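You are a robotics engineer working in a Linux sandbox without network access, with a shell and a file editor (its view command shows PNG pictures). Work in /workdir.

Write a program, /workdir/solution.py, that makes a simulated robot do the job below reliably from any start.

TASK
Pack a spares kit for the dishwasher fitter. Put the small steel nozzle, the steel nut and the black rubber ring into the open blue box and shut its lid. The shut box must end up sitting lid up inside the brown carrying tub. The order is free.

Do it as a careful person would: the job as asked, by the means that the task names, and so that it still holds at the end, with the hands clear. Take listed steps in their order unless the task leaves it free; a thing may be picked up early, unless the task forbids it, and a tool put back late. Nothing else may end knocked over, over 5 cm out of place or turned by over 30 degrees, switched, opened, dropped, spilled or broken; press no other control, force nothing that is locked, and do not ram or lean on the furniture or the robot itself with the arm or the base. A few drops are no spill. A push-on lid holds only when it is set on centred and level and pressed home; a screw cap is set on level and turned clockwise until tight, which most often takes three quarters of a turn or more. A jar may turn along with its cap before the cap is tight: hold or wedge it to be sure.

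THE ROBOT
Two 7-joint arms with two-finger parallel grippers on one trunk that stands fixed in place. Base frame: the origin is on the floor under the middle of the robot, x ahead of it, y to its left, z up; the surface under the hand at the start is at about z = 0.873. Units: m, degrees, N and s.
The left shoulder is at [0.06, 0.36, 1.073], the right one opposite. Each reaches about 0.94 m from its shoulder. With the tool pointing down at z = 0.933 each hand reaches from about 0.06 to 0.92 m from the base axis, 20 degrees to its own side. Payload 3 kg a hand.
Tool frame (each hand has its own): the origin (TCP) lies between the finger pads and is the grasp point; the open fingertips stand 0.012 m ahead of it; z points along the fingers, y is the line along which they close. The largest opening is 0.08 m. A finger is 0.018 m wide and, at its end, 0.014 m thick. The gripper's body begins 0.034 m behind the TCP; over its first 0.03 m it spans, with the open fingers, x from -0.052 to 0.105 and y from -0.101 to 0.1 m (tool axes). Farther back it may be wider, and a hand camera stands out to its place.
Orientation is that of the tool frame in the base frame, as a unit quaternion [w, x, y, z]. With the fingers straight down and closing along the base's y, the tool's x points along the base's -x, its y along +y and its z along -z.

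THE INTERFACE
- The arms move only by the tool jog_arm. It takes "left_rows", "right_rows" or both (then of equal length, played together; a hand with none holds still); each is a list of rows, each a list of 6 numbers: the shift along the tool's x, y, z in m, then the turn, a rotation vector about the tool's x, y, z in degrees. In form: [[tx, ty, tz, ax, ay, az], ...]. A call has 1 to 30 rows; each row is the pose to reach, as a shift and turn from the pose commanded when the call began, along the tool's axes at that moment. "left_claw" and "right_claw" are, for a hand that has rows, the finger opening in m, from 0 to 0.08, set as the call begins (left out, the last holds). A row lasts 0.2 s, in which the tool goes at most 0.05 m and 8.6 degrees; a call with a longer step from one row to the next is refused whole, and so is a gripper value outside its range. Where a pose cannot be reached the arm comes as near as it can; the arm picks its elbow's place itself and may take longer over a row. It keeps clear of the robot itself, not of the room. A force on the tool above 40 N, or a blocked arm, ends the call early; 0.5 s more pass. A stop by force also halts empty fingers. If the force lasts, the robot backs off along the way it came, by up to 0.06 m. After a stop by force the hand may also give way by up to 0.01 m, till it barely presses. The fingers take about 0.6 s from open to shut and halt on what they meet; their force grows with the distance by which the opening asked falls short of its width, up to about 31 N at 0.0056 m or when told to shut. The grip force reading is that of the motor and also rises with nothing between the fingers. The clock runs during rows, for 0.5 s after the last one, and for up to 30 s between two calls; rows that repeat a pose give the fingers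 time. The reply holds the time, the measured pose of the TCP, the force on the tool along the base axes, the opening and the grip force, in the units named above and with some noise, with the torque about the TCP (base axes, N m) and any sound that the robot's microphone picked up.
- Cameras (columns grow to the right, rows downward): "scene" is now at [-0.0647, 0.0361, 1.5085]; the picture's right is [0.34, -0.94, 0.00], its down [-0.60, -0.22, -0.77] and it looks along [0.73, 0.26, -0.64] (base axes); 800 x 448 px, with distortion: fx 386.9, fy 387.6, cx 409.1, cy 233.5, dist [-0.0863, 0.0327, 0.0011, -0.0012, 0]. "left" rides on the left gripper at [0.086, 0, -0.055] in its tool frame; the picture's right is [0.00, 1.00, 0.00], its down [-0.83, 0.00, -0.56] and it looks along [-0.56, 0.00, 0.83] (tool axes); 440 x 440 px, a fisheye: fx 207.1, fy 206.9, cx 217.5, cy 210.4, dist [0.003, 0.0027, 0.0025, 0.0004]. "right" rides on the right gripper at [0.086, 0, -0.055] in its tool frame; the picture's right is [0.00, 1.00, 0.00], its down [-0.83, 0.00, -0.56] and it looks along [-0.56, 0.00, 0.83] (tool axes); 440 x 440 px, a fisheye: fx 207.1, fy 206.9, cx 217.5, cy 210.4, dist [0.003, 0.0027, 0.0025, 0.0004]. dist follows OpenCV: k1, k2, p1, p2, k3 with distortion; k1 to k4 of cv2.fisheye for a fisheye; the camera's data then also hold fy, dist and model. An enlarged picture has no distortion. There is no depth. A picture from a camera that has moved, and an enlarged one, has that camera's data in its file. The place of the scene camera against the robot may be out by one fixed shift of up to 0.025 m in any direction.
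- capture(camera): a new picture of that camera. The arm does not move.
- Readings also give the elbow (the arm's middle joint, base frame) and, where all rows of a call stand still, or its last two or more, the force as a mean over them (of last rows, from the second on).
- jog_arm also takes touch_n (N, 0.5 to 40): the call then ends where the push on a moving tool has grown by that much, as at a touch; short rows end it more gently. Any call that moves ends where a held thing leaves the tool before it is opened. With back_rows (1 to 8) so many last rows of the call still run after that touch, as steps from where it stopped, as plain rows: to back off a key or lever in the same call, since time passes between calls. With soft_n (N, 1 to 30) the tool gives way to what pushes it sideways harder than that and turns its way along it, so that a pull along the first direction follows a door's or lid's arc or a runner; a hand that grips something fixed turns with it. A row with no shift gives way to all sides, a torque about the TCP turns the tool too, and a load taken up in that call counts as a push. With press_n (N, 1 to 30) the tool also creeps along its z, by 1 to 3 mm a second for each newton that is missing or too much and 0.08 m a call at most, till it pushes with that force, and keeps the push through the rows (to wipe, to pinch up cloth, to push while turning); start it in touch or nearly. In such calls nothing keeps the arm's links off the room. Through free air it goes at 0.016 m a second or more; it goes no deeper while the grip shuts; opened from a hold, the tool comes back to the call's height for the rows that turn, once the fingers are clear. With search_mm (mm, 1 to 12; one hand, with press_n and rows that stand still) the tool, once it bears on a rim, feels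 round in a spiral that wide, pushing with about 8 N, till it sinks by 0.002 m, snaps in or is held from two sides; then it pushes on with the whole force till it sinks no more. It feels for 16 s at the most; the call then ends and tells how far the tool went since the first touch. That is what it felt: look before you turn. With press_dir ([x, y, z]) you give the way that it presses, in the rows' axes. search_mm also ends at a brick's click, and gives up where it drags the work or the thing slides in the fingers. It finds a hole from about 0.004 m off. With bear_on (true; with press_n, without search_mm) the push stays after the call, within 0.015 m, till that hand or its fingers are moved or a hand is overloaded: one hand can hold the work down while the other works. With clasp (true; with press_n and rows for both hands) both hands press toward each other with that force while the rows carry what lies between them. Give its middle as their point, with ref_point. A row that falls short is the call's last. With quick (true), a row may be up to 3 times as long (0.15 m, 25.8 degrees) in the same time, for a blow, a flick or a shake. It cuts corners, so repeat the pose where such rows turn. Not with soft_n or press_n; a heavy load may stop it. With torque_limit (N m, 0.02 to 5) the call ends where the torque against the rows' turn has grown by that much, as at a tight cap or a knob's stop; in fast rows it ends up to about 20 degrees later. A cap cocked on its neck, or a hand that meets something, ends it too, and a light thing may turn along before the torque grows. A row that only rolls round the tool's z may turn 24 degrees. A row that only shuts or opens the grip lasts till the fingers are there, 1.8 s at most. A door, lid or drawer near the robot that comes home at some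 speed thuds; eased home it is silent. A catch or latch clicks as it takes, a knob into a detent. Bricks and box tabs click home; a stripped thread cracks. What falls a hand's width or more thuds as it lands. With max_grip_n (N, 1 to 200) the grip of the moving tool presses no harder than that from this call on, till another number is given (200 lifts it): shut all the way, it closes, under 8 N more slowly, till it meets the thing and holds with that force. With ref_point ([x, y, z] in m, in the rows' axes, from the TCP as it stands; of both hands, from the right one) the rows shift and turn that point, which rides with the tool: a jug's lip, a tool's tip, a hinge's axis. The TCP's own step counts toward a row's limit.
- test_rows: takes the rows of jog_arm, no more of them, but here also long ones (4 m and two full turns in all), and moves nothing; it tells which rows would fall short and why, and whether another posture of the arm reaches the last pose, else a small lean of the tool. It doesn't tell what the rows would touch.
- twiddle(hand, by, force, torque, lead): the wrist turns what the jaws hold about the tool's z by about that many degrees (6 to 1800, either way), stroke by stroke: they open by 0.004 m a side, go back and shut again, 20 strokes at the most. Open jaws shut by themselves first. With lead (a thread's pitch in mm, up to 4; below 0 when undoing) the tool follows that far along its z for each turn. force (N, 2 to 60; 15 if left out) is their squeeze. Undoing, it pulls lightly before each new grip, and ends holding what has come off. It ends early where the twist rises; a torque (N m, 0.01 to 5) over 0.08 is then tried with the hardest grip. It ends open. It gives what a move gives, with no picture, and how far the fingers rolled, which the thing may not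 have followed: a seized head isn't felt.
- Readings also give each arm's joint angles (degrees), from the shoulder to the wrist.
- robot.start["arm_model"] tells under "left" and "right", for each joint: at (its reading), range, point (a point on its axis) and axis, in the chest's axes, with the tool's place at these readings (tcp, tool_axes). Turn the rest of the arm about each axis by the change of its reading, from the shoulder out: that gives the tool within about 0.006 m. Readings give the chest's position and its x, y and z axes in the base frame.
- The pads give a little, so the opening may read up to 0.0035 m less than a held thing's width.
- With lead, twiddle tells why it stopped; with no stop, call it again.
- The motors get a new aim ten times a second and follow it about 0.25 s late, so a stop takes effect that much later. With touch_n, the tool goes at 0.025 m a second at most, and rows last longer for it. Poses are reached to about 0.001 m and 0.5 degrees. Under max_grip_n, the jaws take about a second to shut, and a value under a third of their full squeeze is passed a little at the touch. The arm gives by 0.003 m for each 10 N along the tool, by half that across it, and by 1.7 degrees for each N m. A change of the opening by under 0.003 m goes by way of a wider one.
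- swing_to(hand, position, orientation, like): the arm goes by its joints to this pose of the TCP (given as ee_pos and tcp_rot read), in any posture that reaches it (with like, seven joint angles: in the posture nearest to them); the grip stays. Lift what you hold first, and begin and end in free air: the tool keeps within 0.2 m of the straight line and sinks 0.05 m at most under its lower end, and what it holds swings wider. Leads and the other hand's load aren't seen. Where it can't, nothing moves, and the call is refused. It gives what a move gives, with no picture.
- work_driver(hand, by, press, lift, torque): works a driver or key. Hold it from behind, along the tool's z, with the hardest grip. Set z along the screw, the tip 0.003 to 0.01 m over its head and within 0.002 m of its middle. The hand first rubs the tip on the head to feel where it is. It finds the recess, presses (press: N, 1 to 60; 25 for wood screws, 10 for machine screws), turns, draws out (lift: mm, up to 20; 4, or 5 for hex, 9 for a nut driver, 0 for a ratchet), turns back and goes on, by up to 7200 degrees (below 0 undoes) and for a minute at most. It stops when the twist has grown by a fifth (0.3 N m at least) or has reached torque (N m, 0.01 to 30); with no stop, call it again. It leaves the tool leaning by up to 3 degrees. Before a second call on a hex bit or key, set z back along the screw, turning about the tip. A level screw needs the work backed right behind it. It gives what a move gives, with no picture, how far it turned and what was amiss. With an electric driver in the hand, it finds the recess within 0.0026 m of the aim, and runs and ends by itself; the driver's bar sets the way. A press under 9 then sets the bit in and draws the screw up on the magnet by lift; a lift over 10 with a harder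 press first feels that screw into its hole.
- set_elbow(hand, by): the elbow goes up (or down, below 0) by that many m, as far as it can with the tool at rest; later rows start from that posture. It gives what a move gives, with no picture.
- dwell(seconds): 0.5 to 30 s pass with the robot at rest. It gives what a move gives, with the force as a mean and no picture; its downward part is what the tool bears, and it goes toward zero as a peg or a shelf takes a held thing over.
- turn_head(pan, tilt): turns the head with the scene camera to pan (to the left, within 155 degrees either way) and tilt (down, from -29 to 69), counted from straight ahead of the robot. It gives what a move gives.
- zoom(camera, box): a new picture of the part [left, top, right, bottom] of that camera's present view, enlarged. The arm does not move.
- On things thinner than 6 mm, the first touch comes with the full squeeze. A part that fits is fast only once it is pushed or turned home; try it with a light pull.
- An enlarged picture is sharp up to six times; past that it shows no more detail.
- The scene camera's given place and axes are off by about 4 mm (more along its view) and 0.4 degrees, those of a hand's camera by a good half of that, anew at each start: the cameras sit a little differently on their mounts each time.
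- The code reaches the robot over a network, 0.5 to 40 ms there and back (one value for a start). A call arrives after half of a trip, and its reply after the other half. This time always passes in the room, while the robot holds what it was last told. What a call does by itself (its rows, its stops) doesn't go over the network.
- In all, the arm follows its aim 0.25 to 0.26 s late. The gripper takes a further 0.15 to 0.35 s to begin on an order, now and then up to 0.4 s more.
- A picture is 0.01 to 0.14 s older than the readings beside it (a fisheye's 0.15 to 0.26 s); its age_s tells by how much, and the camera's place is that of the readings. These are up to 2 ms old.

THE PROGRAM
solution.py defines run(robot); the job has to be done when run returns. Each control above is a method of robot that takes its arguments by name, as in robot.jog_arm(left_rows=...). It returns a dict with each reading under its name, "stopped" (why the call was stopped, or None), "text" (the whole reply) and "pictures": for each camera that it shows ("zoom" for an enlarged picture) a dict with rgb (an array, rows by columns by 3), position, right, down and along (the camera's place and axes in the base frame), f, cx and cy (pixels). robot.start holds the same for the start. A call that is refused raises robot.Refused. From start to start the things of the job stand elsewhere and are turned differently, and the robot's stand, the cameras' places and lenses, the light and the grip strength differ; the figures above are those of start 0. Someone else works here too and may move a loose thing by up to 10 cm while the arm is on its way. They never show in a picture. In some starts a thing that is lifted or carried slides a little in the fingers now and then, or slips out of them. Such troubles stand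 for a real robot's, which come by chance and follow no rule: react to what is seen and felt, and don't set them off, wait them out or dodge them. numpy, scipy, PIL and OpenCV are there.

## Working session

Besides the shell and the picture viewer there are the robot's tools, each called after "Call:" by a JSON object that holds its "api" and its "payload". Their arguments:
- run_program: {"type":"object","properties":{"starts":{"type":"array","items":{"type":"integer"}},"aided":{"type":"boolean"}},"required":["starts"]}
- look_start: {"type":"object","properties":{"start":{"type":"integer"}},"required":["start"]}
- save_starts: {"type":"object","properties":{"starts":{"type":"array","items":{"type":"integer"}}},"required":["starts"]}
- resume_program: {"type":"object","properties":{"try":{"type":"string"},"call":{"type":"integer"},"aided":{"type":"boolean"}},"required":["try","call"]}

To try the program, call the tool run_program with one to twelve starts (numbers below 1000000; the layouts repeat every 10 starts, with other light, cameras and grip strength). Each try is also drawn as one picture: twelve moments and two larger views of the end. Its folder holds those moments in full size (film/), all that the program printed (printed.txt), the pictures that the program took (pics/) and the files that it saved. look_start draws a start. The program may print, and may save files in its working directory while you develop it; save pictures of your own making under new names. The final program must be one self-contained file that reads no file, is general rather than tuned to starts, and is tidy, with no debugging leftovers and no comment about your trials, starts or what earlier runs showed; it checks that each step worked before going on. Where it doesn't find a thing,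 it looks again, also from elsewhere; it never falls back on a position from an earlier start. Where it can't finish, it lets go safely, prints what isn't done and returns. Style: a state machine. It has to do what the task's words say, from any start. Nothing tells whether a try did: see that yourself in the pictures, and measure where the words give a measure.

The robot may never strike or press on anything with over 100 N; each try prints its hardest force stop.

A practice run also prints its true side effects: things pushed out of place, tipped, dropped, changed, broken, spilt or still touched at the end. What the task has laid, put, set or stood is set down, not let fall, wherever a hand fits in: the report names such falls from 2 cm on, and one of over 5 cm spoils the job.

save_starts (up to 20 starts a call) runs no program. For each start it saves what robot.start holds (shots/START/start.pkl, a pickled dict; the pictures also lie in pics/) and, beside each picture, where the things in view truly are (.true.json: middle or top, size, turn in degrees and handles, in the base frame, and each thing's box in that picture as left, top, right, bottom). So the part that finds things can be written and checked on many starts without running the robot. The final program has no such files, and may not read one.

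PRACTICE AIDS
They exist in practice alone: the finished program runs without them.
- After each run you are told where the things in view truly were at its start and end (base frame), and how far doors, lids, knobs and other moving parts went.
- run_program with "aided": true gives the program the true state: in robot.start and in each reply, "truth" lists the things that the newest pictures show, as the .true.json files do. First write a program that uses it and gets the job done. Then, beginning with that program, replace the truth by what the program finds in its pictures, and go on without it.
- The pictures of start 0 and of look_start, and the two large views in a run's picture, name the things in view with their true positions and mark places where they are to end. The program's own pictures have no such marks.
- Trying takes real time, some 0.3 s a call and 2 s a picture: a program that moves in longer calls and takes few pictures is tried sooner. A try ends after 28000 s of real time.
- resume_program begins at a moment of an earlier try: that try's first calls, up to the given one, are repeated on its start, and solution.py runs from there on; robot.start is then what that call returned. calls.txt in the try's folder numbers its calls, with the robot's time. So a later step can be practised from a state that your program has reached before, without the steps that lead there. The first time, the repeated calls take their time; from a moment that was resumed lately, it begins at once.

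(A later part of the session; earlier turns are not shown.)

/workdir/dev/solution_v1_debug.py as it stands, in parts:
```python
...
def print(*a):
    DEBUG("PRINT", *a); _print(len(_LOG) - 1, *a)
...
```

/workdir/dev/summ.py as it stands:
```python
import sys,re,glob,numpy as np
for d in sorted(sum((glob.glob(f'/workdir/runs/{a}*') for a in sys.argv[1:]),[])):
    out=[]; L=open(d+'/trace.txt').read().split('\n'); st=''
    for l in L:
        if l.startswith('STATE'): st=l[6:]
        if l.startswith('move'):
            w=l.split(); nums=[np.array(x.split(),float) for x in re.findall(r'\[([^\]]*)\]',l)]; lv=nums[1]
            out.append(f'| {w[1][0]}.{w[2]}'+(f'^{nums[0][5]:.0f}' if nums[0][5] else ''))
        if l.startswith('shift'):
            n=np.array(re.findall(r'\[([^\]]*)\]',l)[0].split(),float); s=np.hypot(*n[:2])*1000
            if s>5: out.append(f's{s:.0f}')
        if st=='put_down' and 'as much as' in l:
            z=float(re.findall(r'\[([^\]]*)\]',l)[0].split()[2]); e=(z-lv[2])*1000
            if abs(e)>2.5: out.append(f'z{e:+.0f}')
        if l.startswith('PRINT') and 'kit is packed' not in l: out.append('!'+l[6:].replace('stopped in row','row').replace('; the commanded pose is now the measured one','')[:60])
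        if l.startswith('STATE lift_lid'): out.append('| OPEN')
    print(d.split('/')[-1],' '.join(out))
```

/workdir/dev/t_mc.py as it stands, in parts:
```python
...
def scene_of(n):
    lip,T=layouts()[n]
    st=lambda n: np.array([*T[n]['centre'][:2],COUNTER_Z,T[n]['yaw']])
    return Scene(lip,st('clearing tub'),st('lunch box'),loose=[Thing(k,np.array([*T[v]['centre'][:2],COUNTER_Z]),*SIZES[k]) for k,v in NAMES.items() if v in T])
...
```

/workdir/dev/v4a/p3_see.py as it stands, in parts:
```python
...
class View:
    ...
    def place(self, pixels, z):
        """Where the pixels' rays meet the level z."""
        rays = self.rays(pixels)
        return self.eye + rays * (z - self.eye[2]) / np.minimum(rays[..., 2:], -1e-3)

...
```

View /workdir/runs/043_start65/film.png

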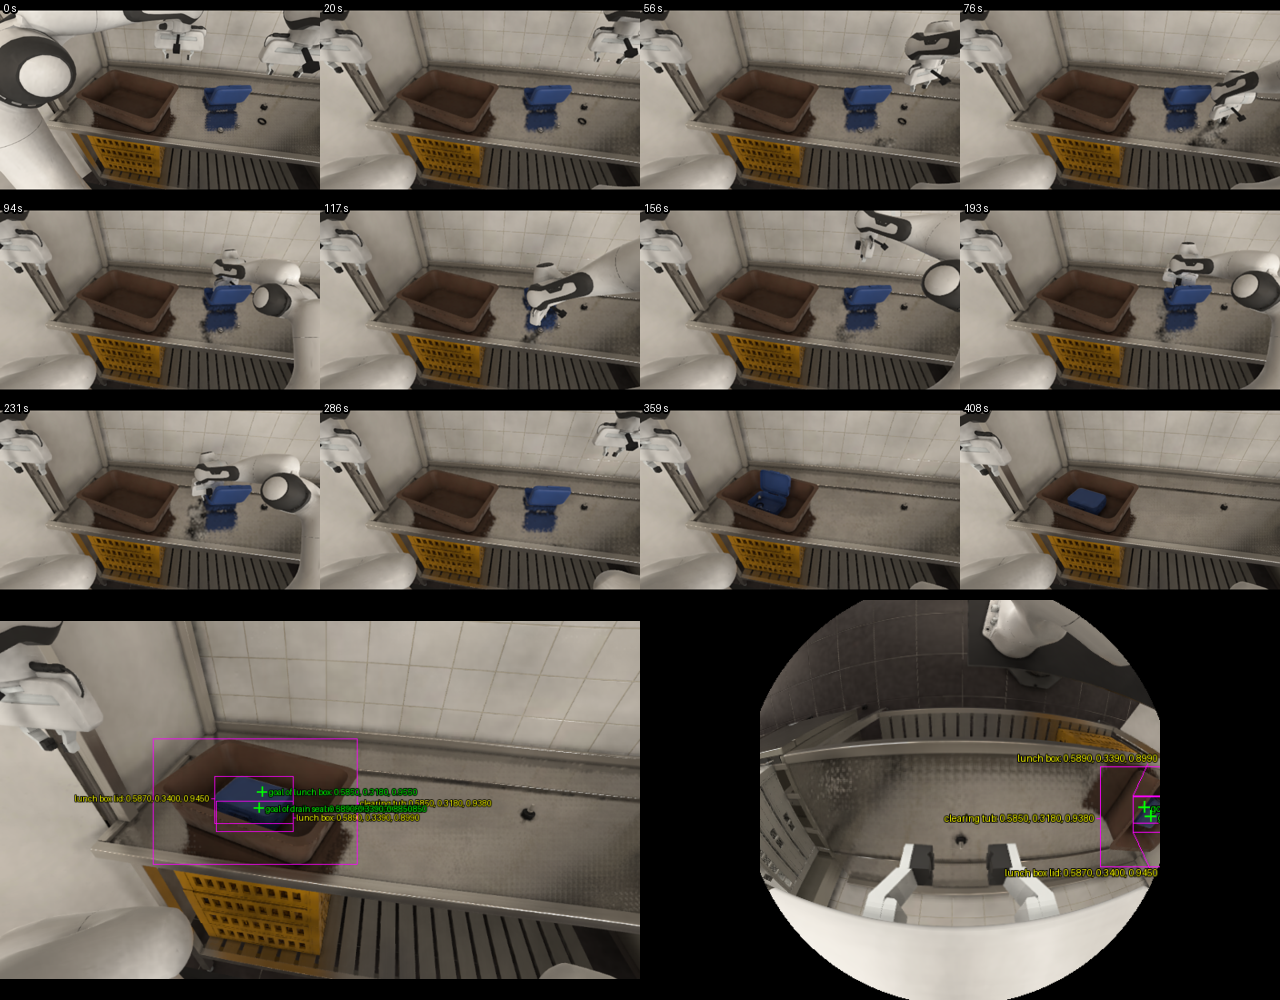

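```bash
cd /workdir; sed -n 144,170p runs/043_start65/trace.txt | cut -c1-220; echo; grep -n -B12 -A14 "PRINT carry" runs/043_start73/trace.txt | cut -c1-220
```

```text
STATE reach
move right box [0.714 -0.142 0.903 193.3 8.5 -12.0] [0.585 0.234 0.908 -15.2 8.5 -12.0] None
   95 217.800 r [0.726 -0.130 1.099 193.0 8.3 -12.0] F [0.2, 1.5, -0.1] w 0.030 0.100  
   96 224.100 r [0.725 -0.129 0.961 193.5 8.5 -11.8] F [0.7, -0.1, 0.0] w 0.030 0.200  
   97 capture 
box 0.088 [0.763 -0.239 0.873 102.4] 105.000
shift [0.003 -0.003 0.000 -0.855 0.000 0.000] [0.009]
STATE grip
   98 225.700 r [0.727 -0.134 0.961 192.1 8.7 -11.8] F [-0.1, -0.9, 0.7] w 0.030 0.100  
   99 228.800 r [0.717 -0.145 0.907 192.7 8.7 -12.2] F [-0.6, -0.5, 0.4] w 0.030 0.100  
   100 230.500 r [0.717 -0.144 0.903 192.2 8.2 -12.2] F [0.7, -0.1, 0.5] w 0.030 0.100  
   101 232.500 r [0.717 -0.144 0.903 192.2 8.0 -12.1] F [-0.1, -0.2, -0.1] w 0.003 21.600  
   102 234.000 r [0.725 -0.132 0.961 192.6 8.7 -12.0] F [0.4, 0.1, 0.0] w 0.000 16.300  
STATE carry
PRINT carry: the thing didn't come up with the hand
STATE recover
   103 234.700 r [0.725 -0.132 0.961 192.6 8.7 -12.0] F [0.0, -0.1, -0.3] w 0.000 15.900 stopped in row 1 (right hand): the held thing left the tool; the commanded pose is now the measured  
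   104 236.200 r [0.725 -0.132 0.961 192.6 8.7 -12.0] F [0.0, 0.4, 0.3] w 0.000 15.900  
   105 dwell 
   106 242.100 r [0.735 -0.120 1.019 192.6 8.7 -12.0] F [-0.3, 0.4, 0.2] w 0.000 15.800  
   107 248.600 r [0.347 -0.466 1.247 27.1 1.153 -1.575] F [-0.4, -0.3, 0.4] w 0.000 16.000  
   108 250.400 r [0.291 -0.518 1.268 0.345 0.343 -0.345] F [1.0, -0.2, 0.2] w 0.000 15.700  
   109 252.300 r [0.291 -0.518 1.268 0.345 0.343 -0.345] F [-0.1, 0.5, 1.3] w 0.030 0.000  
STATE survey
   110 254.800 l [0.559 0.356 1.239 -0.000 0.000 0.000] F [0.0, -0.2, 0.3] w 0.080 0.100  
   111 capture 
   112 257.200 l [0.598 0.083 1.239 0.000 0.000 0.000] F [0.3, 0.2, -0.5] w 0.080 0.000  

150-   97 212.500 r [0.756 -0.148 0.962 44.2 8.7 0.321] F [0.1, 0.2, 0.2] w 0.030 0.000  
151-   98 capture 
152-box 0.072 [0.684 -0.117 0.873 43.1] 105.000
153-shift [-0.005 -0.006 0.000 -0.829 0.000 0.000] [0.010]
154-STATE grip
155-   99 214.100 r [0.751 -0.156 0.963 43.0 8.4 -0.337] F [-0.1, 0.6, -0.8] w 0.030 0.200  
156-   100 217.200 r [0.744 -0.150 0.906 42.8 8.6 0.208] F [-0.8, -0.6, -0.3] w 0.030 0.100  
157-   101 218.700 r [0.746 -0.149 0.902 43.5 8.5 -0.161] F [0.3, 0.1, -0.3] w 0.030 0.000  
158-   102 220.600 r [0.746 -0.149 0.902 43.6 8.2 -0.190] F [-0.4, 0.1, 1.9] w 0.003 25.500  
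159-   103 222.200 r [0.752 -0.156 0.964 42.9 8.4 0.135] F [-0.8, -0.4, -2.5] w 0.003 25.900  
160-STATE carry
161-   104 224.700 r [0.725 -0.098 1.063 34.3 8.4 0.155] F [-0.4, 1.2, 0.0] w 0.000 18.300 stopped in row 10 (right hand): the held thing left the tool; the commanded pose is now the measured 
162:PRINT carry: stopped in row 10 (right hand): the held thing left the tool; the commanded pose is now the measured one
163-STATE recover
164-   105 226.200 r [0.727 -0.100 1.063 34.3 8.3 0.189] F [-0.2, 0.2, -0.3] w 0.000 18.900  
165-   106 dwell 
166-   107 232.000 r [0.730 -0.108 1.123 34.3 8.3 0.189] F [0.4, -1.0, -0.5] w 0.000 18.600  
167-   108 236.100 r [0.290 -0.520 1.268 -0.114 -0.115 0.114] F [-0.4, 0.5, -0.1] w 0.000 18.700  
168-   109 238.000 r [0.290 -0.520 1.268 -0.114 -0.115 0.114] F [0.0, -0.2, 0.2] w 0.030 0.100  
169-STATE survey
170-   110 240.600 l [0.561 0.358 1.241 0.000 0.000 0.000] F [-0.2, 1.1, 0.7] w 0.080 0.000  
171-   111 capture 
172-   112 243.200 l [0.598 0.082 1.238 0.000 0.000 0.000] F [0.4, -1.1, 0.0] w 0.080 0.000  
173-   113 capture 
174-   114 246.900 l [0.291 0.521 1.272 0.000 -0.115 0.000] F [-0.7, 1.2, 0.1] w 0.080 0.100  
175-   115 set_elbow 
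176-   116 250.900 r [0.479 -0.157 1.244 0.344 0.344 -0.001] F [-0.4, -0.4, 0.9] w 0.030 0.000  
```

Call:
{"api": "run_program", "payload": {"starts": [74,75,76,77,78,79,80,81,82,83,84,85]}}

```text
start 74: the program ran to its end; ended at 484 s after 186 calls; force stops 0; side effects: none; picture: runs/044_start74/film.png
truly, at the start (base frame, m): rinse nozzle middle [0.547, -0.06, 0.885], turned -16.0 degrees; lunch box middle [0.572, -0.234, 0.894], turned 89.0 degrees; wash arm nut middle [0.494, -0.395, 0.881], turned 139.0 degrees; drain seal middle [0.517, -0.46, 0.876], turned -174.0 degrees; clearing tub middle [0.547, 0.247, 0.938], turned -87.0 degrees; lunch box lid middle [0.46, -0.232, 0.983], turned to 105.0 degrees (shut 0.0, open 105.0)
truly, at the end (base frame, m): rinse nozzle middle [0.511, 0.237, 0.894], turned -143.0 degrees; lunch box middle [0.545, 0.268, 0.899], turned -88.0 degrees; wash arm nut middle [0.536, 0.218, 0.89], turned 111.0 degrees; drain seal middle [0.531, 0.306, 0.885], turned 148.0 degrees; clearing tub middle [0.547, 0.247, 0.938], turned -87.0 degrees; lunch box lid middle [0.542, 0.268, 0.945], turned to -0.0 degrees (shut 0.0, open 105.0)
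truly, parts that move: lunch box lid turns from 0 (shut) to 105 (open) degrees: 105 at the start, -0 to 105 on the way, -0 at the end
32 reach: the box or its lid is not where it should be
186 The kit is packed, shut and in the tub.
cpu 164 pics 58

start 75: the program ran to its end; ended at 412 s after 167 calls; force stops 0; side effects: none; picture: runs/044_start75/film.png
truly, at the start (base frame, m): rinse nozzle middle [0.53, -0.303, 0.885], turned 146.0 degrees; lunch box middle [0.764, -0.236, 0.894], turned 103.0 degrees; wash arm nut middle [0.487, -0.205, 0.881], turned -70.0 degrees; drain seal middle [0.591, -0.456, 0.876], turned -135.0 degrees; clearing tub middle [0.585, 0.318, 0.938], turned -105.0 degrees; lunch box lid middle [0.655, -0.261, 0.983], turned to 105.0 degrees (shut 0.0, open 105.0)
truly, at the end (base frame, m): rinse nozzle middle [0.549, 0.319, 0.894], turned 32.0 degrees; lunch box middle [0.594, 0.337, 0.899], turned -105.0 degrees; wash arm nut middle [0.571, 0.283, 0.89], turned 84.0 degrees; drain seal middle [0.586, 0.379, 0.885], turned -49.0 degrees; clearing tub middle [0.585, 0.318, 0.938], turned -105.0 degrees; lunch box lid middle [0.591, 0.338, 0.945], turned to -0.0 degrees (shut 0.0, open 105.0)
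truly, parts that move: lunch box lid turns from 0 (shut) to 105 (open) degrees: 105 at the start, -0 to 105 on the way, -0 at the end
36 carry: stopped in row 6 (right hand): the held thing left the tool; the commanded pose is now the measured one
167 The kit is packed, shut and in the tub.
cpu 83 pics 46

start 76: the program ran to its end; ended at 396 s after 167 calls; force stops 0; side effects: none; picture: runs/044_start76/film.png
truly, at the start (base frame, m): rinse nozzle middle [0.574, -0.425, 0.885], turned 12.0 degrees; lunch box middle [0.685, -0.26, 0.894], turned 84.0 degrees; wash arm nut middle [0.441, -0.189, 0.881], turned 0.0 degrees; drain seal middle [0.807, -0.416, 0.876], turned -78.0 degrees; clearing tub middle [0.655, 0.159, 0.938], turned 86.0 degrees; lunch box lid middle [0.574, -0.248, 0.983], turned to 105.0 degrees (shut 0.0, open 105.0)
truly, at the end (base frame, m): rinse nozzle middle [0.624, 0.172, 0.894], turned -15.0 degrees; lunch box middle [0.654, 0.157, 0.899], turned -4.0 degrees; wash arm nut middle [0.606, 0.153, 0.89], turned -85.0 degrees; drain seal middle [0.696, 0.149, 0.885], turned -32.0 degrees; clearing tub middle [0.655, 0.159, 0.938], turned 87.0 degrees; lunch box lid middle [0.653, 0.154, 0.945], turned to -0.0 degrees (shut 0.0, open 105.0)
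truly, parts that move: lunch box lid turns from 0 (shut) to 105 (open) degrees: 105 at the start, -0 to 105 on the way, -0 at the end
104 grip: stopped in row 5 (right hand): the held thing left the tool; the commanded pose is now the measured one
167 The kit is packed, shut and in the tub.
cpu 86 pics 49

start 77: the program ran to its end; ended at 327 s after 139 calls; force stops 0; side effects: none; picture: runs/044_start77/film.png
truly, at the start (base frame, m): rinse nozzle middle [0.558, -0.194, 0.885], turned -78.0 degrees; lunch box middle [0.761, -0.211, 0.894], turned 177.0 degrees; wash arm nut middle [0.414, -0.145, 0.881], turned -167.0 degrees; drain seal middle [0.57, -0.423, 0.876], turned 85.0 degrees; clearing tub middle [0.625, 0.155, 0.938], turned -8.0 degrees; lunch box lid middle [0.755, -0.323, 0.983], turned to 105.0 degrees (shut 0.0, open 105.0)
truly, at the end (base frame, m): rinse nozzle middle [0.608, 0.157, 0.894], turned -117.0 degrees; lunch box middle [0.646, 0.153, 0.899], turned 173.0 degrees; wash arm nut middle [0.588, 0.184, 0.89], turned -132.0 degrees; drain seal middle [0.691, 0.16, 0.885], turned 47.0 degrees; clearing tub middle [0.625, 0.155, 0.938], turned -8.0 degrees; lunch box lid middle [0.646, 0.156, 0.945], turned to -0.0 degrees (shut 0.0, open 105.0)
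truly, parts that move: lunch box lid turns from 0 (shut) to 105 (open) degrees: 105 at the start, -0 to 105 on the way, -0 at the end
139 The kit is packed, shut and in the tub.
cpu 52 pics 36

start 78: the program ran to its end; ended at 312 s after 138 calls; force stops 0; side effects: none; picture: runs/044_start78/film.png
truly, at the start (base frame, m): rinse nozzle middle [0.439, -0.297, 0.885], turned -9.0 degrees; lunch box middle [0.632, -0.222, 0.894], turned 78.0 degrees; wash arm nut middle [0.626, -0.466, 0.881], turned -144.0 degrees; drain seal middle [0.792, -0.39, 0.876], turned 177.0 degrees; clearing tub middle [0.69, 0.2, 0.938], turned -98.0 degrees; lunch box lid middle [0.522, -0.2, 0.983], turned to 105.0 degrees (shut 0.0, open 105.0)
truly, at the end (base frame, m): rinse nozzle middle [0.716, 0.227, 0.894], turned 49.0 degrees; lunch box middle [0.692, 0.22, 0.899], turned 82.0 degrees; wash arm nut middle [0.719, 0.266, 0.89], turned -142.0 degrees; drain seal middle [0.706, 0.178, 0.885], turned 165.0 degrees; clearing tub middle [0.69, 0.2, 0.938], turned -98.0 degrees; lunch box lid middle [0.694, 0.22, 0.945], turned to -0.0 degrees (shut 0.0, open 105.0)
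truly, parts that move: lunch box lid turns from 0 (shut) to 105 (open) degrees: 105 at the start, -0 to 105 on the way, -0 at the end
138 The kit is packed, shut and in the tub.
cpu 55 pics 39

start 79: the program ran to its end; ended at 321 s after 135 calls; force stops 0; side effects: none; picture: runs/044_start79/film.png
truly, at the start (base frame, m): rinse nozzle middle [0.468, -0.004, 0.885], turned -125.0 degrees; lunch box middle [0.668, -0.237, 0.894], turned -145.0 degrees; wash arm nut middle [0.474, -0.185, 0.881], turned 169.0 degrees; drain seal middle [0.543, -0.45, 0.876], turned -25.0 degrees; clearing tub middle [0.537, 0.293, 0.938], turned -89.0 degrees; lunch box lid middle [0.733, -0.328, 0.983], turned to 105.0 degrees (shut 0.0, open 105.0)
truly, at the end (base frame, m): rinse nozzle middle [0.556, 0.293, 0.894], turned 46.0 degrees; lunch box middle [0.534, 0.294, 0.899], turned -179.0 degrees; wash arm nut middle [0.592, 0.317, 0.89], turned 129.0 degrees; drain seal middle [0.495, 0.302, 0.885], turned -61.0 degrees; clearing tub middle [0.537, 0.293, 0.938], turned -89.0 degrees; lunch box lid middle [0.534, 0.297, 0.945], turned to -0.0 degrees (shut 0.0, open 105.0)
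truly, parts that move: lunch box lid turns from 0 (shut) to 105 (open) degrees: 105 at the start, -0 to 105 on the way, -0 at the end
135 The kit is packed, shut and in the tub.
cpu 58 pics 33

start 80: the program ran to its end; ended at 501 s after 209 calls; force stops 0; side effects: none; picture: runs/044_start80/film.png
truly, at the start (base frame, m): rinse nozzle middle [0.512, 0.023, 0.885], turned 102.0 degrees; lunch box middle [0.647, -0.067, 0.894], turned 114.0 degrees; wash arm nut middle [0.416, -0.21, 0.881], turned -173.0 degrees; drain seal middle [0.445, -0.27, 0.876], turned 76.0 degrees; clearing tub middle [0.65, 0.35, 0.938], turned -86.0 degrees; lunch box lid middle [0.545, -0.112, 0.983], turned to 105.0 degrees (shut 0.0, open 105.0)
truly, at the end (base frame, m): rinse nozzle middle [0.635, 0.367, 0.894], turned 125.0 degrees; lunch box middle [0.652, 0.352, 0.899], turned -176.0 degrees; wash arm nut middle [0.589, 0.365, 0.89], turned -122.0 degrees; drain seal middle [0.695, 0.364, 0.885], turned 41.0 degrees; clearing tub middle [0.65, 0.35, 0.938], turned -86.0 degrees; lunch box lid middle [0.652, 0.355, 0.945], turned to -0.0 degrees (shut 0.0, open 105.0)
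truly, parts that move: lunch box lid turns from 0 (shut) to 105 (open) degrees: 105 at the start, -0 to 105 on the way, -0 at the end
62 carry: no free way was found for the left hand
209 The kit is packed, shut and in the tub.
cpu 100 pics 58

start 81: the program ran to its end; ended at 461 s after 188 calls; force stops 0; side effects: none; picture: runs/044_start81/film.png
truly, at the start (base frame, m): rinse nozzle middle [0.554, -0.099, 0.885], turned -155.0 degrees; lunch box middle [0.744, -0.11, 0.894], turned 53.0 degrees; wash arm nut middle [0.556, -0.351, 0.881], turned -78.0 degrees; drain seal middle [0.748, -0.417, 0.876], turned -98.0 degrees; clearing tub middle [0.634, 0.369, 0.938], turned 179.0 degrees; lunch box lid middle [0.655, -0.042, 0.983], turned to 105.0 degrees (shut 0.0, open 105.0)
truly, at the end (base frame, m): rinse nozzle middle [0.642, 0.4, 0.894], turned -161.0 degrees; lunch box middle [0.636, 0.371, 0.899], turned -91.0 degrees; wash arm nut middle [0.617, 0.422, 0.89], turned 140.0 degrees; drain seal middle [0.626, 0.33, 0.885], turned -141.0 degrees; clearing tub middle [0.634, 0.369, 0.938], turned 179.0 degrees; lunch box lid middle [0.633, 0.371, 0.945], turned to -0.0 degrees (shut 0.0, open 105.0)
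truly, parts that move: lunch box lid turns from 0 (shut) to 105 (open) degrees: 105 at the start, -0 to 105 on the way, -0 at the end
37 carry: stopped in row 2 (right hand): the held thing left the tool; the commanded pose is now the measured one
188 The kit is packed, shut and in the tub.
cpu 102 pics 52

start 82: the program ran to its end; ended at 310 s after 136 calls; force stops 0; side effects: none; picture: runs/044_start82/film.png
truly, at the start (base frame, m): rinse nozzle middle [0.47, 0.05, 0.885], turned -171.0 degrees; lunch box middle [0.718, -0.005, 0.894], turned -68.0 degrees; wash arm nut middle [0.538, -0.097, 0.881], turned 72.0 degrees; drain seal middle [0.632, -0.299, 0.876], turned 143.0 degrees; clearing tub middle [0.666, 0.424, 0.938], turned -74.0 degrees; lunch box lid middle [0.821, 0.038, 0.983], turned to 105.0 degrees (shut 0.0, open 105.0)
truly, at the end (base frame, m): rinse nozzle middle [0.713, 0.332, 0.894], turned 96.0 degrees; lunch box middle [0.691, 0.332, 0.899], turned -164.0 degrees; wash arm nut middle [0.737, 0.366, 0.89], turned -41.0 degrees; drain seal middle [0.651, 0.33, 0.885], turned 49.0 degrees; clearing tub middle [0.666, 0.424, 0.938], turned -74.0 degrees; lunch box lid middle [0.691, 0.334, 0.945], turned to -0.0 degrees (shut 0.0, open 105.0)
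truly, parts that move: lunch box lid turns from 0 (shut) to 105 (open) degrees: 105 at the start, -0 to 105 on the way, -0 at the end
136 The kit is packed, shut and in the tub.
cpu 62 pics 38

start 83: the program ran to its end; ended at 321 s after 134 calls; force stops 0; side effects: none; picture: runs/044_start83/film.png
truly, at the start (base frame, m): rinse nozzle middle [0.388, -0.007, 0.885], turned -129.0 degrees; lunch box middle [0.685, -0.115, 0.894], turned 44.0 degrees; wash arm nut middle [0.453, -0.111, 0.881], turned 1.0 degrees; drain seal middle [0.586, -0.39, 0.876], turned 72.0 degrees; clearing tub middle [0.555, 0.333, 0.938], turned -107.0 degrees; lunch box lid middle [0.607, -0.035, 0.983], turned to 105.0 degrees (shut 0.0, open 105.0)
truly, at the end (base frame, m): rinse nozzle middle [0.54, 0.294, 0.894], turned 160.0 degrees; lunch box middle [0.55, 0.315, 0.899], turned -17.0 degrees; wash arm nut middle [0.501, 0.318, 0.89], turned 90.0 degrees; drain seal middle [0.59, 0.296, 0.885], turned 12.0 degrees; clearing tub middle [0.555, 0.333, 0.938], turned -107.0 degrees; lunch box lid middle [0.549, 0.312, 0.945], turned to -0.0 degrees (shut 0.0, open 105.0)
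truly, parts that move: lunch box lid turns from 0 (shut) to 105 (open) degrees: 105 at the start, -0 to 105 on the way, -0 at the end
134 The kit is packed, shut and in the tub.
cpu 62 pics 36

start 84: the program ran to its end; ended at 403 s after 153 calls; force stops 0; side effects: none; picture: runs/044_start84/film.png
truly, at the start (base frame, m): rinse nozzle middle [0.547, -0.06, 0.885], turned -16.0 degrees; lunch box middle [0.572, -0.234, 0.894], turned 89.0 degrees; wash arm nut middle [0.494, -0.395, 0.881], turned 139.0 degrees; drain seal middle [0.517, -0.46, 0.876], turned -174.0 degrees; clearing tub middle [0.547, 0.247, 0.938], turned -87.0 degrees; lunch box lid middle [0.46, -0.232, 0.983], turned to 105.0 degrees (shut 0.0, open 105.0)
truly, at the end (base frame, m): rinse nozzle middle [0.513, 0.294, 0.894], turned -12.0 degrees; lunch box middle [0.535, 0.285, 0.899], turned 3.0 degrees; wash arm nut middle [0.488, 0.26, 0.89], turned -171.0 degrees; drain seal middle [0.576, 0.285, 0.885], turned -170.0 degrees; clearing tub middle [0.547, 0.247, 0.938], turned -87.0 degrees; lunch box lid middle [0.536, 0.283, 0.945], turned to -0.0 degrees (shut 0.0, open 105.0)
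truly, parts that move: lunch box lid turns from 0 (shut) to 105 (open) degrees: 105 at the start, -0 to 105 on the way, -0 at the end
153 The kit is packed, shut and in the tub.
cpu 110 pics 38

start 85: the program ran to its end; ended at 330 s after 135 calls; force stops 0; side effects: none; picture: runs/044_start85/film.png
truly, at the start (base frame, m): rinse nozzle middle [0.53, -0.303, 0.885], turned 146.0 degrees; lunch box middle [0.764, -0.236, 0.894], turned 103.0 degrees; wash arm nut middle [0.487, -0.205, 0.881], turned -70.0 degrees; drain seal middle [0.591, -0.456, 0.876], turned -135.0 degrees; clearing tub middle [0.585, 0.318, 0.938], turned -105.0 degrees; lunch box lid middle [0.655, -0.261, 0.983], turned to 105.0 degrees (shut 0.0, open 105.0)
truly, at the end (base frame, m): rinse nozzle middle [0.55, 0.316, 0.894], turned 31.0 degrees; lunch box middle [0.591, 0.335, 0.899], turned -106.0 degrees; wash arm nut middle [0.566, 0.281, 0.89], turned 82.0 degrees; drain seal middle [0.58, 0.376, 0.885], turned 23.0 degrees; clearing tub middle [0.585, 0.318, 0.938], turned -105.0 degrees; lunch box lid middle [0.588, 0.335, 0.945], turned to -0.0 degrees (shut 0.0, open 105.0)
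truly, parts that move: lunch box lid turns from 0 (shut) to 105 (open) degrees: 105 at the start, -0 to 105 on the way, -0 at the end
135 The kit is packed, shut and in the tub.
cpu 60 pics 35
```

```bash
cd /workdir; python dev/summ.py 044; grep -n -B32 -A16 "PRINT carry" runs/044_start80/trace.txt | cut -c1-220; grep -n -B8 -A3 "PRINT reach" runs/044_start74/trace.txt | cut -c1-220; grep -n "^box" runs/044_start74/trace.txt | head -4 | cut -c1-260
```

```text
044_start74 | r.box !reach: the box or its lid is not where it should be | r.box | r.ring | r.nut | r.nozzle^-12 | r.box
044_start75 | r.ring^12 !carry: row 6 (right hand): the held thing left the tool | r.ring^12 | r.nut^12 | r.nozzle | r.box^-12
044_start76 | r.ring^-12 | r.nut^12 | r.nozzle^-12 | r.box !grip: row 5 (right hand): the held thing left the tool | r.box s5
044_start77 | r.ring | r.nut s9 z+3 | r.nozzle z+4 | l.box^-12
044_start78 | r.ring^12 | r.nut^12 | r.nozzle^-12 | r.box^-12
044_start79 | r.ring | r.nut | r.nozzle^-24 z+5 | l.box
044_start80 | l.box | l.ring s7 !carry: no free way was found for the left hand | l.ring^-12 | r.nut | r.nozzle | l.box
044_start81 | r.ring^-12 !carry: row 2 (right hand): the held thing left the tool | r.ring^-12 | r.nut^12 | r.nozzle^-12 | r.box | l.box
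044_start82 | r.ring | r.nut s6 | l.nozzle s10 | l.box
044_start83 | r.ring^-12 | r.nut^-12 z+3 | r.nozzle^12 | r.box
044_start84 | r.box s8 | r.nut s10 | r.ring^-12 s9 | r.nozzle^-12 s5
044_start85 | r.ring^12 | r.nut^12 | r.nozzle | r.box^-12
64-   42 96.600 l [0.717 -0.037 0.964 -66.3 -8.8 -0.138] F [0.3, 0.3, -2.2] w 0.003 20.900  
65-STATE carry
66-   43 98.900 l [0.649 -0.014 0.961 -30.0 -8.4 0.139] F [0.0, 0.2, -2.4] w 0.003 21.100  
67-STATE put_down
68-   44 100.100 l [0.649 -0.016 0.963 -30.0 -8.6 0.079] F [-0.5, 0.0, -3.4] w 0.003 21.300  
69-   45 103.600 l [0.644 -0.023 0.910 -30.0 -8.5 -0.256] F [0.1, 0.5, -2.3] w 0.003 20.800  
70-   46 106.800 l [0.645 -0.024 0.903 -30.0 -8.5 -0.256] F [0.1, -0.2, -1.3] w 0.003 21.000 stopped in row 13 (left hand): the force on the tool changed by as much as was asked; the commanded  
71-   47 108.300 l [0.644 -0.023 0.903 -30.0 -8.7 0.049] F [-1.4, 0.7, 0.6] w 0.003 6.400  
72-   48 109.500 l [0.645 -0.023 0.903 -30.0 -8.7 0.049] F [-0.3, -0.7, 1.6] w 0.003 7.300  
73-   49 111.800 l [0.645 -0.023 0.903 -30.0 -8.7 0.049] F [0.2, 1.1, 0.0] w 0.030 0.100  
74-   50 113.400 l [0.649 -0.016 0.961 -30.0 -8.3 -0.196] F [0.1, -0.6, 0.7] w 0.030 0.100  
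75-STATE inspect
76-   51 118.000 l [0.561 -0.105 1.240 -89.8 -0.243 -0.243] F [-0.7, 0.4, -1.0] w 0.030 0.200  
77-   52 capture 
78-box 0.022 [0.613 -0.081 0.873 150.5] 105.000 0.200 [0.596 -0.110 0.873 151.0] 85.000 0.291 [0.584 -0.132 0.873 152.8] 75.000 0.385 [0.572 -0.154 0.873 155.7] 65.000 0.498 [0.611 -0.082 0.873 152.0] 0.000
79-STATE choose
80-STATE reach
81-move left ring [0.441 -0.270 0.886 -30.0 0.000 0.000] [0.583 -0.053 0.890 -94.5 0.000 0.000] True
82-   53 124.900 l [0.442 -0.270 1.098 -29.9 0.583 0.037] F [-0.1, -0.3, -0.2] w 0.070 0.000  
83-   54 131.400 l [0.441 -0.269 0.951 -30.0 -0.051 -0.251] F [0.0, 0.7, -0.1] w 0.070 0.000  
84-   55 132.400 l [0.441 -0.270 0.946 -30.0 -0.472 -0.008] F [0.2, -0.7, -0.1] w 0.070 0.100  
85-   56 capture 
86-   57 zoom [117, 94, 305, 282]
87-near ring 0.702 [0.448 -0.269] nut 0.577 [0.444 -0.266]
88-shift [0.007 0.001 0.000 0.000 0.000 0.000] [0.019]
89-STATE grip
90-   58 134.000 l [0.448 -0.269 0.946 -30.0 0.221 0.059] F [0.3, 0.3, -0.2] w 0.070 0.000  
91-   59 137.200 l [0.449 -0.268 0.891 -30.0 0.221 0.059] F [-0.3, 0.8, -0.1] w 0.070 0.000  
92-   60 139.900 l [0.447 -0.270 0.885 -30.0 0.111 0.030] F [0.6, 0.7, 0.0] w 0.070 0.000 stopped in row 11 (left hand): the force on the tool changed by as much as was asked; the commanded  
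93-   61 143.600 l [0.448 -0.270 0.886 -30.0 -0.200 0.302] F [-0.1, 0.2, -0.8] w 0.035 1.400  
94-   62 145.200 l [0.448 -0.268 0.944 -30.0 -0.051 -0.251] F [0.0, -0.5, 0.0] w 0.035 1.600  
95-STATE carry
96:PRINT carry: no free way was found for the left hand
97-STATE recover
98-   63 147.000 l [0.448 -0.268 0.944 -30.0 -0.051 -0.251] F [-0.3, 0.1, 0.8] w 0.035 1.300  
99-   64 dwell 
100-   65 151.700 l [0.448 -0.269 0.975 -30.0 -0.162 -0.281] F [-0.4, -0.9, 0.4] w 0.035 1.800  
101-   66 153.300 l [0.449 -0.267 0.953 -30.0 0.111 0.030] F [0.5, -0.1, -0.4] w 0.035 1.500  
102-   67 154.400 l [0.449 -0.270 0.947 -30.0 0.111 0.030] F [0.1, -0.2, -0.5] w 0.035 1.700  
103-   68 158.000 l [0.448 -0.269 0.895 -30.0 0.111 0.030] F [0.3, -0.7, -0.3] w 0.035 1.800  
104-   69 160.300 l [0.448 -0.268 0.887 -30.0 0.251 -0.051] F [0.7, -1.1, 0.4] w 0.035 1.500  
105-   70 161.100 l [0.448 -0.268 0.889 -30.0 0.111 0.030] F [0.1, -0.3, -0.8] w 0.035 1.700  
106-   71 163.000 l [0.448 -0.268 0.888 -30.0 0.059 -0.221] F [-0.5, 0.2, 0.2] w 0.058 0.000  
107-   72 164.600 l [0.448 -0.268 0.949 -30.0 0.059 -0.221] F [0.4, -0.3, 1.0] w 0.058 0.100  
108-   73 167.700 l [0.448 -0.268 1.009 -30.0 0.030 -0.111] F [-0.1, -1.1, -0.5] w 0.058 0.100  
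109-   74 174.300 l [0.291 0.518 1.268 -0.114 -0.115 0.114] F [0.2, 0.1, 0.5] w 0.058 0.100  
110-   75 176.200 l [0.291 0.518 1.268 -0.115 -0.000 0.115] F [0.0, 0.2, -0.4] w 0.030 0.000  
111-STATE survey
112-   76 178.800 l [0.561 0.362 1.242 -0.000 0.000 0.115] F [0.0, 0.0, 0.4] w 0.030 0.100  
43-tile [0.492 -0.100 0.873] nozzle 0.485 [0.546 -0.062]
44-STATE choose
45-STATE reach
46-move right box [0.634 -0.238 0.903 88.4 8.5 0.000] [0.635 -0.193 0.903 -60.0 8.5 0.000] None
47-   30 91.300 r [0.644 -0.239 1.099 88.6 8.4 0.102] F [-0.4, 1.1, 0.3] w 0.030 0.000  
48-   31 97.600 r [0.643 -0.237 0.962 88.4 8.7 -0.121] F [0.4, 0.2, -0.9] w 0.030 0.100  
49-   32 capture 
50-box 0.017 [0.620 -0.302 0.873 70.6] 105.000
51:PRINT reach: the box or its lid is not where it should be
52-STATE recover
53-   33 101.300 r [0.652 -0.238 1.022 88.2 8.6 -0.192] F [0.4, -0.6, -0.6] w 0.030 0.100  
54-   34 106.300 r [0.289 -0.518 1.269 0.115 -0.229 0.000] F [0.9, -0.8, -0.2] w 0.030 0.000  
15:box 0.035 [0.569 -0.236 0.873 88.4] 105.000 0.196 [0.545 -0.236 0.873 78.6] 85.000 0.271 [0.545 -0.236 0.873 90.4] 75.000 0.293 [0.540 -0.235 0.873 91.6] 65.000 0.270 [0.530 -0.230 0.873 168.0] 0.000
50:box 0.017 [0.620 -0.302 0.873 70.6] 105.000
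68:box 0.028 [0.618 -0.301 0.873 70.0] 105.000 0.230 [0.591 -0.293 0.873 61.5] 85.000 0.319 [0.598 -0.296 0.873 62.6] 75.000 0.315 [0.580 -0.279 0.873 89.6] 65.000 0.319 [0.575 -0.270 0.873 -17.4] 0.000
101:box 0.023 [0.621 -0.299 0.873 70.0] 105.000
```

```bash
cd /workdir/dev; cat t_mc.py; cat t_r50.py; cat x3.py f_a.py f_b.py x6.py x7.py x8.py
```

```text
import sys,time,pickle,os
os.environ['OMP_NUM_THREADS']='1'; os.environ['OPENBLAS_NUM_THREADS']='1'
exec(open('/workdir/dev/p1_model.py').read()); exec(open('/workdir/dev/p2_plan.py').read())
def DEBUG(*a): pass
VERB=os.environ.get('VERB'); np.set_printoptions(suppress=True,linewidth=250)
NAMES = {'nut': 'wash arm nut', 'nozzle': 'rinse nozzle', 'ring': 'drain seal','foot':'levelling foot'}
def layouts():
    if os.path.exists('/tmp/layouts.pkl'): return pickle.load(open('/tmp/layouts.pkl','rb'))
    from t_see0 import shots,view_of,find_lip
    out=[]
    for n in range(10):
        L=pickle.load(open(f'/workdir/runs/017_start2{n}/log.pkl','rb')); T={}
        for l in L:
            for t in l[2].get('truth',[]): T.setdefault(t['name'],t)
        run=('018' if n<2 else '019')+f'_start3{n}'
        out.append((find_lip([view_of(x) for x in shots(run)[:4]]),T))
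    pickle.dump(out,open('/tmp/layouts.pkl','wb')); return out
def scene_of(n):
    lip,T=layouts()[n]
    st=lambda n: np.array([*T[n]['centre'][:2],COUNTER_Z,T[n]['yaw']])
    return Scene(lip,st('clearing tub'),st('lunch box'),loose=[Thing(k,np.array([*T[v]['centre'][:2],COUNTER_Z]),*SIZES[k]) for k,v in NAMES.items() if v in T])
def real_tub(sc,p):
    q=to_local(sc.tub,p); above=q[...,2]-TUB_HEIGHT; out=rim_distance(TUB_RIM,q)
    wall=corner_distance(out+TUB_FLANGE-0.004-TUB_TAPER*np.minimum(above,0),above)
    return np.minimum(wall,corner_distance(out,np.abs(above+0.008)-0.008))
def plan(sc,planner):
    for s in (0,0.006):
        m=planner(replace(sc,slack=s))
        if m: return m,s
    return None,0
def perturb(sc,what,rng,gap=0.004,far=0.1):
    nt=lambda s: replace(s,tub=np.array([9,9,0,0.]))
    for _ in range(300):
        a=rng.uniform(0,2*np.pi); d=rng.uniform(0.4*far,far)*np.array([np.cos(a),np.sin(a),0])
        if what=='box':
            new=replace(sc,box=sc.box+np.r_[d,rng.uniform(-30,30)])
            if box_clearance(nt(new),new.box[None])[0]+0.01>gap and real_tub(sc,to_world(new.box,np.vstack(box_points(105,0.01)))).min()>gap and not new.in_tub(new.box): return new
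        else:
            t=[t for t in sc.loose if t.kind==what][0]; t=replace(t,place=t.place+d); rest=sc.without(what)
            p=t.place+0.01*UP
            if min(nt(rest).distance(p),real_tub(sc,p),box_distance(to_local(sc.box,p),105))>t.radius+gap and not sc.in_tub(p) and not sc.in_box(p): return sc.with_loose(t)
    return sc
def simulate(sc,rng,what=None,when=0,**k):
    log=[]
    for step in range(12):
        if sc.in_tub(sc.box) and not sc.parts:
            ok=bool(plan(sc,plan_lid_push)[0] and plan(sc,plan_lid_press)[0]); return ok,log+([] if ok else ['LID']),sc
        m,slack=plan(sc,plan_next_move)
        if not m: return False,log+['STUCK'],sc
        kind=m.load.kind
        if VERB:
            rest=sc.without(kind); E=Load(part_opening(m.load.part) if m.load.part else WALL_OPENING)
            print('   ',m.hand,kind,m.take.round(3),m.leave.round(3),'cost',round(m.cost,2),'gaps',approach_clearance(rest,m.hand,m.take[None],E).round(3),approach_clearance(rest,m.hand,m.leave[None],m.load).round(3), '' if m.load.part else (m.load.box_grip.round(3),stance_under(m.leave,m.load.box_grip).round(3)))
        if what and step>=when and not sc.in_tub(sc.box) and (what=='box' or kind!='box'):
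            sc=perturb(sc,'box' if what=='box' else kind,rng,**k); log.append('*'+('box' if what=='box' else kind)); what=None; continue
        if m.load.part: sc=sc.with_packed(replace(m.load.part,place=m.leave[:3]+np.r_[rng.normal(0,0.003,2),0]))
        else: sc=replace(sc,box=stance_under(m.leave,m.load.box_grip)+np.r_[rng.normal(0,0.003,2),0,rng.normal(0,0.7)])
        log.append(m.hand[0]+'.'+kind+('T' if sc.in_tub(sc.box) else '')+('!' if slack else '')+(f'^{m.take[5]:.0f}/{m.leave[5]:.0f}' if m.take[5] or m.leave[5] else ''))
    return False,log+['LOOP'],sc
def dump(sc): return dict(lip_x=sc.lip_x,tub=sc.tub,box=sc.box,lid=sc.lid,loose=[vars(t) for t in sc.loose],packed=[vars(t) for t in sc.packed])
def undump(d): return Scene(**{**d,'loose':[Thing(**t) for t in d['loose']],'packed':[Thing(**t) for t in d['packed']]})
def one(i):
    rng=np.random.default_rng(i); t=time.time()
    what=(None,'box','part','box')[(i//10)%4] if i<40 else ('box','part','box')[(i//10)%3]
    ok,log,sc=simulate(scene_of(i%10),rng,what,0 if (i//10)%2 else rng.integers(0,4))
    print(i,'ok  ' if ok else 'FAIL',' '.join(log),f'{time.time()-t:.0f}s',flush=True)
    if not ok: pickle.dump(dump(sc),open(f'/tmp/stuck_{i}.pkl','wb'))
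    return ok
if __name__=='__main__':
    layouts()
    from multiprocessing import Pool
    with Pool(1 if VERB else 2) as p: r=p.map(one,eval(sys.argv[1]),1)
    print(sum(r),'of',len(r))
import sys,pickle; sys.path.insert(0,'/workdir'); import os; os.chdir('/tmp')
from solution import *
import solution as S
L=pickle.load(open('/workdir/runs/036_start50/log.pkl','rb'))
class R: start=L[0][2]
a=Arms(R); views=[]
for i,(c,k,r) in enumerate(L[:13]):
    a.readings.update(r)
    if c=='capture': h=k['camera']; views.append(View(r['pictures'][h],a.pose(h),a.opening(h)))
lip=find_lip(views); S._print(lip)
T=lambda k,x,y: Thing(k,np.array([x,y,COUNTER_Z]),*SIZES[k])
ring=T('ring',.444,-.267)
sc=Scene(lip,np.array([.652,.352,.873,94.1]),np.array([.613,-.079,.873,150.2]),loose=[T('nut',.415,-.211),T('nozzle',.51,.024)])
load=Load(0.052,ring)
goal=backed_off(np.array([0.583,-0.051,0.890,-94.8,0,0]),STANDOFF)
for st in ([.445,-.27,.9465,-30,0,0],[.445,-.266,.947,-29.5,-.08,-.14]):
  for slack in (0,.002,.004,.006):
    s=replace(sc,slack=slack); st=np.array(st)
    w=route(s,'left',st,goal,load)
    S._print(slack,clearance(s,'left',np.array([st,goal]),load), None if w is None else np.round(w,3).tolist())
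    if w: 
        p=in_steps(w,0.012,5); S._print(clearance(s,'left',p,load).round(3), np.linalg.norm(arm_posture('left',p)[1]-SHOULDER['left'],axis=1).max())
# fault injection: let go of the held thing part-way through a carry
_travel = Job.travel
_F = {}
def _faulty(self, hand, goal, load=None):
    if self.holding and _F.get(load.kind):
        frac, tilt = _F[load.kind].pop(0)
        if frac is not None:
            a = self.arms
            way = in_steps(route(self.scene, hand, a.pose(hand), goal, load), 0.025, 7)
            n = max(1, int(frac * len(way)))
            a.play(hand, list(way[:n]))
            if tilt:
                p = a.pose(hand) + [0, 0, 0, 0, 0, tilt]
                if clearance(self.scene, hand, p[None], load)[0] > 0: a.follow(hand, [p])
            a.set_jaws(hand, 0.06); a.call('dwell', seconds=1)
            _print('INJECT', load.kind, a.pose(hand).round(2))
            raise Slip('injected')
    return _travel(self, hand, goal, load)
Job.travel = _faulty
_run0 = _run
def _run(robot):
    rng = np.random.default_rng(int(robot.start['left_ee_pos'][0] * 1e4) + SEED)
    _F.update(FAULTS(rng))
    _run0(robot)
SEED = 3
def FAULTS(rng): return {'nozzle': [(rng.uniform(0, 1), 20)], 'box': [(rng.uniform(0.0, 1.0), 0)]}
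SEED = 1
def FAULTS(rng): return {'ring': [(rng.uniform(0, 1), 0)], 'nut': [(rng.uniform(0, 1), 15)]}
# set the box down again and again; then tip the lid part-way and let the job go on
def _st(a,h,tag):
    r=a.call('capture',camera=h); T={t['name']:t for t in r.get('truth',[])}
    b,l=T.get('lunch box'),T.get('lunch box lid')
    _print(tag,'z',a.pose(h)[2].round(4),'F',a.readings[h+'_contact_force'],'w',a.opening(h), b and (b['centre'][2],b.get('tilt')), l and l['now'])
_bear=Arms.bear_down
def _b(self,h,f):
    _st(self,h,'touch'); _bear(self,h,f); _st(self,h,'borne')
Arms.bear_down=_b
_insp=Job.inspect; _N=[0]
def inspect(self):
    _N[0]+=1
    if _N[0] in TIP:
        hand,way=plan_lid_push(self.scene); end=TIP[_N[0]]
        k=(114-end)/(114-52)*7; i=int(k); way=np.vstack([way[:i+1],way[i]+(k-i)*(way[i+1]-way[i])])
        self.sweep(hand,way); self.arms.call('dwell',seconds=3); _st(self.arms,hand,f'tipped to {end}')
    return _insp(self)
Job.inspect=inspect
_wid=Job.widen_lid
def widen_lid(self):
    r=_wid(self); _st(self.arms,self.hand,'widened'); return r
Job.widen_lid=widen_lid
TIP={1:82,3:72,6:78}
# pick the packed box up and set it down again and again, reading tilt and lid after each call
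_pnm=plan_next_move; _K=[0]; _rng=np.random.default_rng(5); _ON=[None]; _ROW=[]
def plan_next_move(scene):
    if scene.parts or _K[0]>=CYCLES: _ON[0]=None; return _pnm(scene)
    _K[0]+=1
    opts=[(h,p,g) for h in SIDE for c,p,g in box_grips(scene,h) if abs(p[5])<13]
    for i in _rng.permutation(len(opts)):
        h,p,g=opts[i]; m=Transfer(h,p,p,Load(WALL_OPENING,box_grip=g),0)
        if first_workable(scene,scene,[m]):
            _print('CYCLE',_K[0],h,g[[0,1,3,5]].round(3).tolist()); _ON[0]=h; return m
_play=Arms.play
def play(self,hand,steps,opening=None,**o):
    r=_play(self,hand,steps,opening,**o)
    if _ON[0] and self.pose(hand)[2]<0.99 and (self.opening(hand)<0.015 or _ROW):
        T={t['name']:t for t in self.robot.capture(camera=hand).get('truth',[])}; b,l=T.get('lunch box'),T.get('lunch box lid')
        _ROW.append(f"{(self.pose(hand)[2]-0.903)*1000:.0f}{'T' if r else ''}{'P' if 'press_n' in o else ''}:{b and round((b['centre'][2]-0.894)*1000)}/{b and b.get('tilt')}/{l and round(l['now'])}"+(f"(F{self.readings[hand+'_contact_force'][2]})" if o.get('touch_n',0)>10 else ''))
        if self.opening(hand)>0.015 and self.pose(hand)[2]>0.95: _print('   ',' '.join(_ROW)); _ROW.clear()
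    return r
Arms.play=play
CYCLES=14
CYCLES=10
_carry=Job.carry
def carry(self):
    if _ON[0]:
        a,h=self.arms,self.hand; f=_rng.uniform(3,9); _ROW.append(f'<{f:.0f}N>')
        with suppress(Slip): a.play(h,[a.pose(h)],0,max_grip_n=f)
        a.set_jaws(h,0)
    return _carry(self)
Job.carry=carry
```

```bash
cd /workdir/dev; python - <<'E'
import t_mc as M, numpy as np
np.set_printoptions(suppress=True,linewidth=200,precision=3)
for n in range(10):
    s=M.scene_of(n)
    print(n,'lip',round(s.lip_x,3),'tub',s.tub[[0,1,3]]-[s.lip_x,0,0],'box',s.box[[0,1,3]]-[s.lip_x,0,0],[(t.kind,(t.place[:2]-[s.lip_x,0]).round(2).tolist()) for t in s.loose])
E
```

```text
0 lip 0.394 tub [  0.256   0.35  -86.   ] box [  0.253  -0.067 114.   ] [('nut', [0.02, -0.21]), ('nozzle', [0.12, 0.02]), ('ring', [0.05, -0.27]), ('foot', [0.33, -0.39])]
1 lip 0.394 tub [  0.24    0.369 179.   ] box [ 0.35 -0.11 53.  ] [('nut', [0.16, -0.35]), ('nozzle', [0.16, -0.1]), ('ring', [0.35, -0.42]), ('foot', [0.43, -0.43])]
2 lip 0.44 tub [  0.226   0.424 -74.   ] box [  0.278  -0.005 -68.   ] [('nut', [0.1, -0.1]), ('nozzle', [0.03, 0.05]), ('ring', [0.19, -0.3]), ('foot', [0.33, -0.23])]
3 lip 0.342 tub [   0.213    0.333 -107.   ] box [ 0.343 -0.115 44.   ] [('nut', [0.11, -0.11]), ('nozzle', [0.05, -0.01]), ('ring', [0.24, -0.39]), ('foot', [0.33, -0.44])]
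4 lip 0.392 tub [  0.155   0.247 -87.   ] box [ 0.18  -0.234 89.   ] [('nut', [0.1, -0.4]), ('nozzle', [0.15, -0.06]), ('ring', [0.12, -0.46]), ('foot', [0.33, -0.46])]
5 lip 0.394 tub [   0.191    0.318 -105.   ] box [  0.37   -0.236 103.   ] [('nut', [0.09, -0.2]), ('nozzle', [0.14, -0.3]), ('ring', [0.2, -0.46]), ('foot', [0.33, -0.51])]
6 lip 0.388 tub [ 0.267  0.159 86.   ] box [ 0.297 -0.26  84.   ] [('nut', [0.05, -0.19]), ('nozzle', [0.19, -0.42]), ('ring', [0.42, -0.42]), ('foot', [0.34, -0.62])]
7 lip 0.39 tub [ 0.234  0.155 -8.   ] box [  0.371  -0.211 177.   ] [('nut', [0.02, -0.14]), ('nozzle', [0.17, -0.19]), ('ring', [0.18, -0.42]), ('foot', [0.33, -0.56])]
8 lip 0.394 tub [  0.296   0.2   -98.   ] box [ 0.238 -0.222 78.   ] [('nut', [0.23, -0.47]), ('nozzle', [0.04, -0.3]), ('ring', [0.4, -0.39]), ('foot', [0.33, -0.61])]
9 lip 0.338 tub [  0.199   0.293 -89.   ] box [   0.33    -0.237 -145.   ] [('nut', [0.14, -0.18]), ('nozzle', [0.13, -0.0]), ('ring', [0.2, -0.45]), ('foot', [0.34, -0.47])]
```

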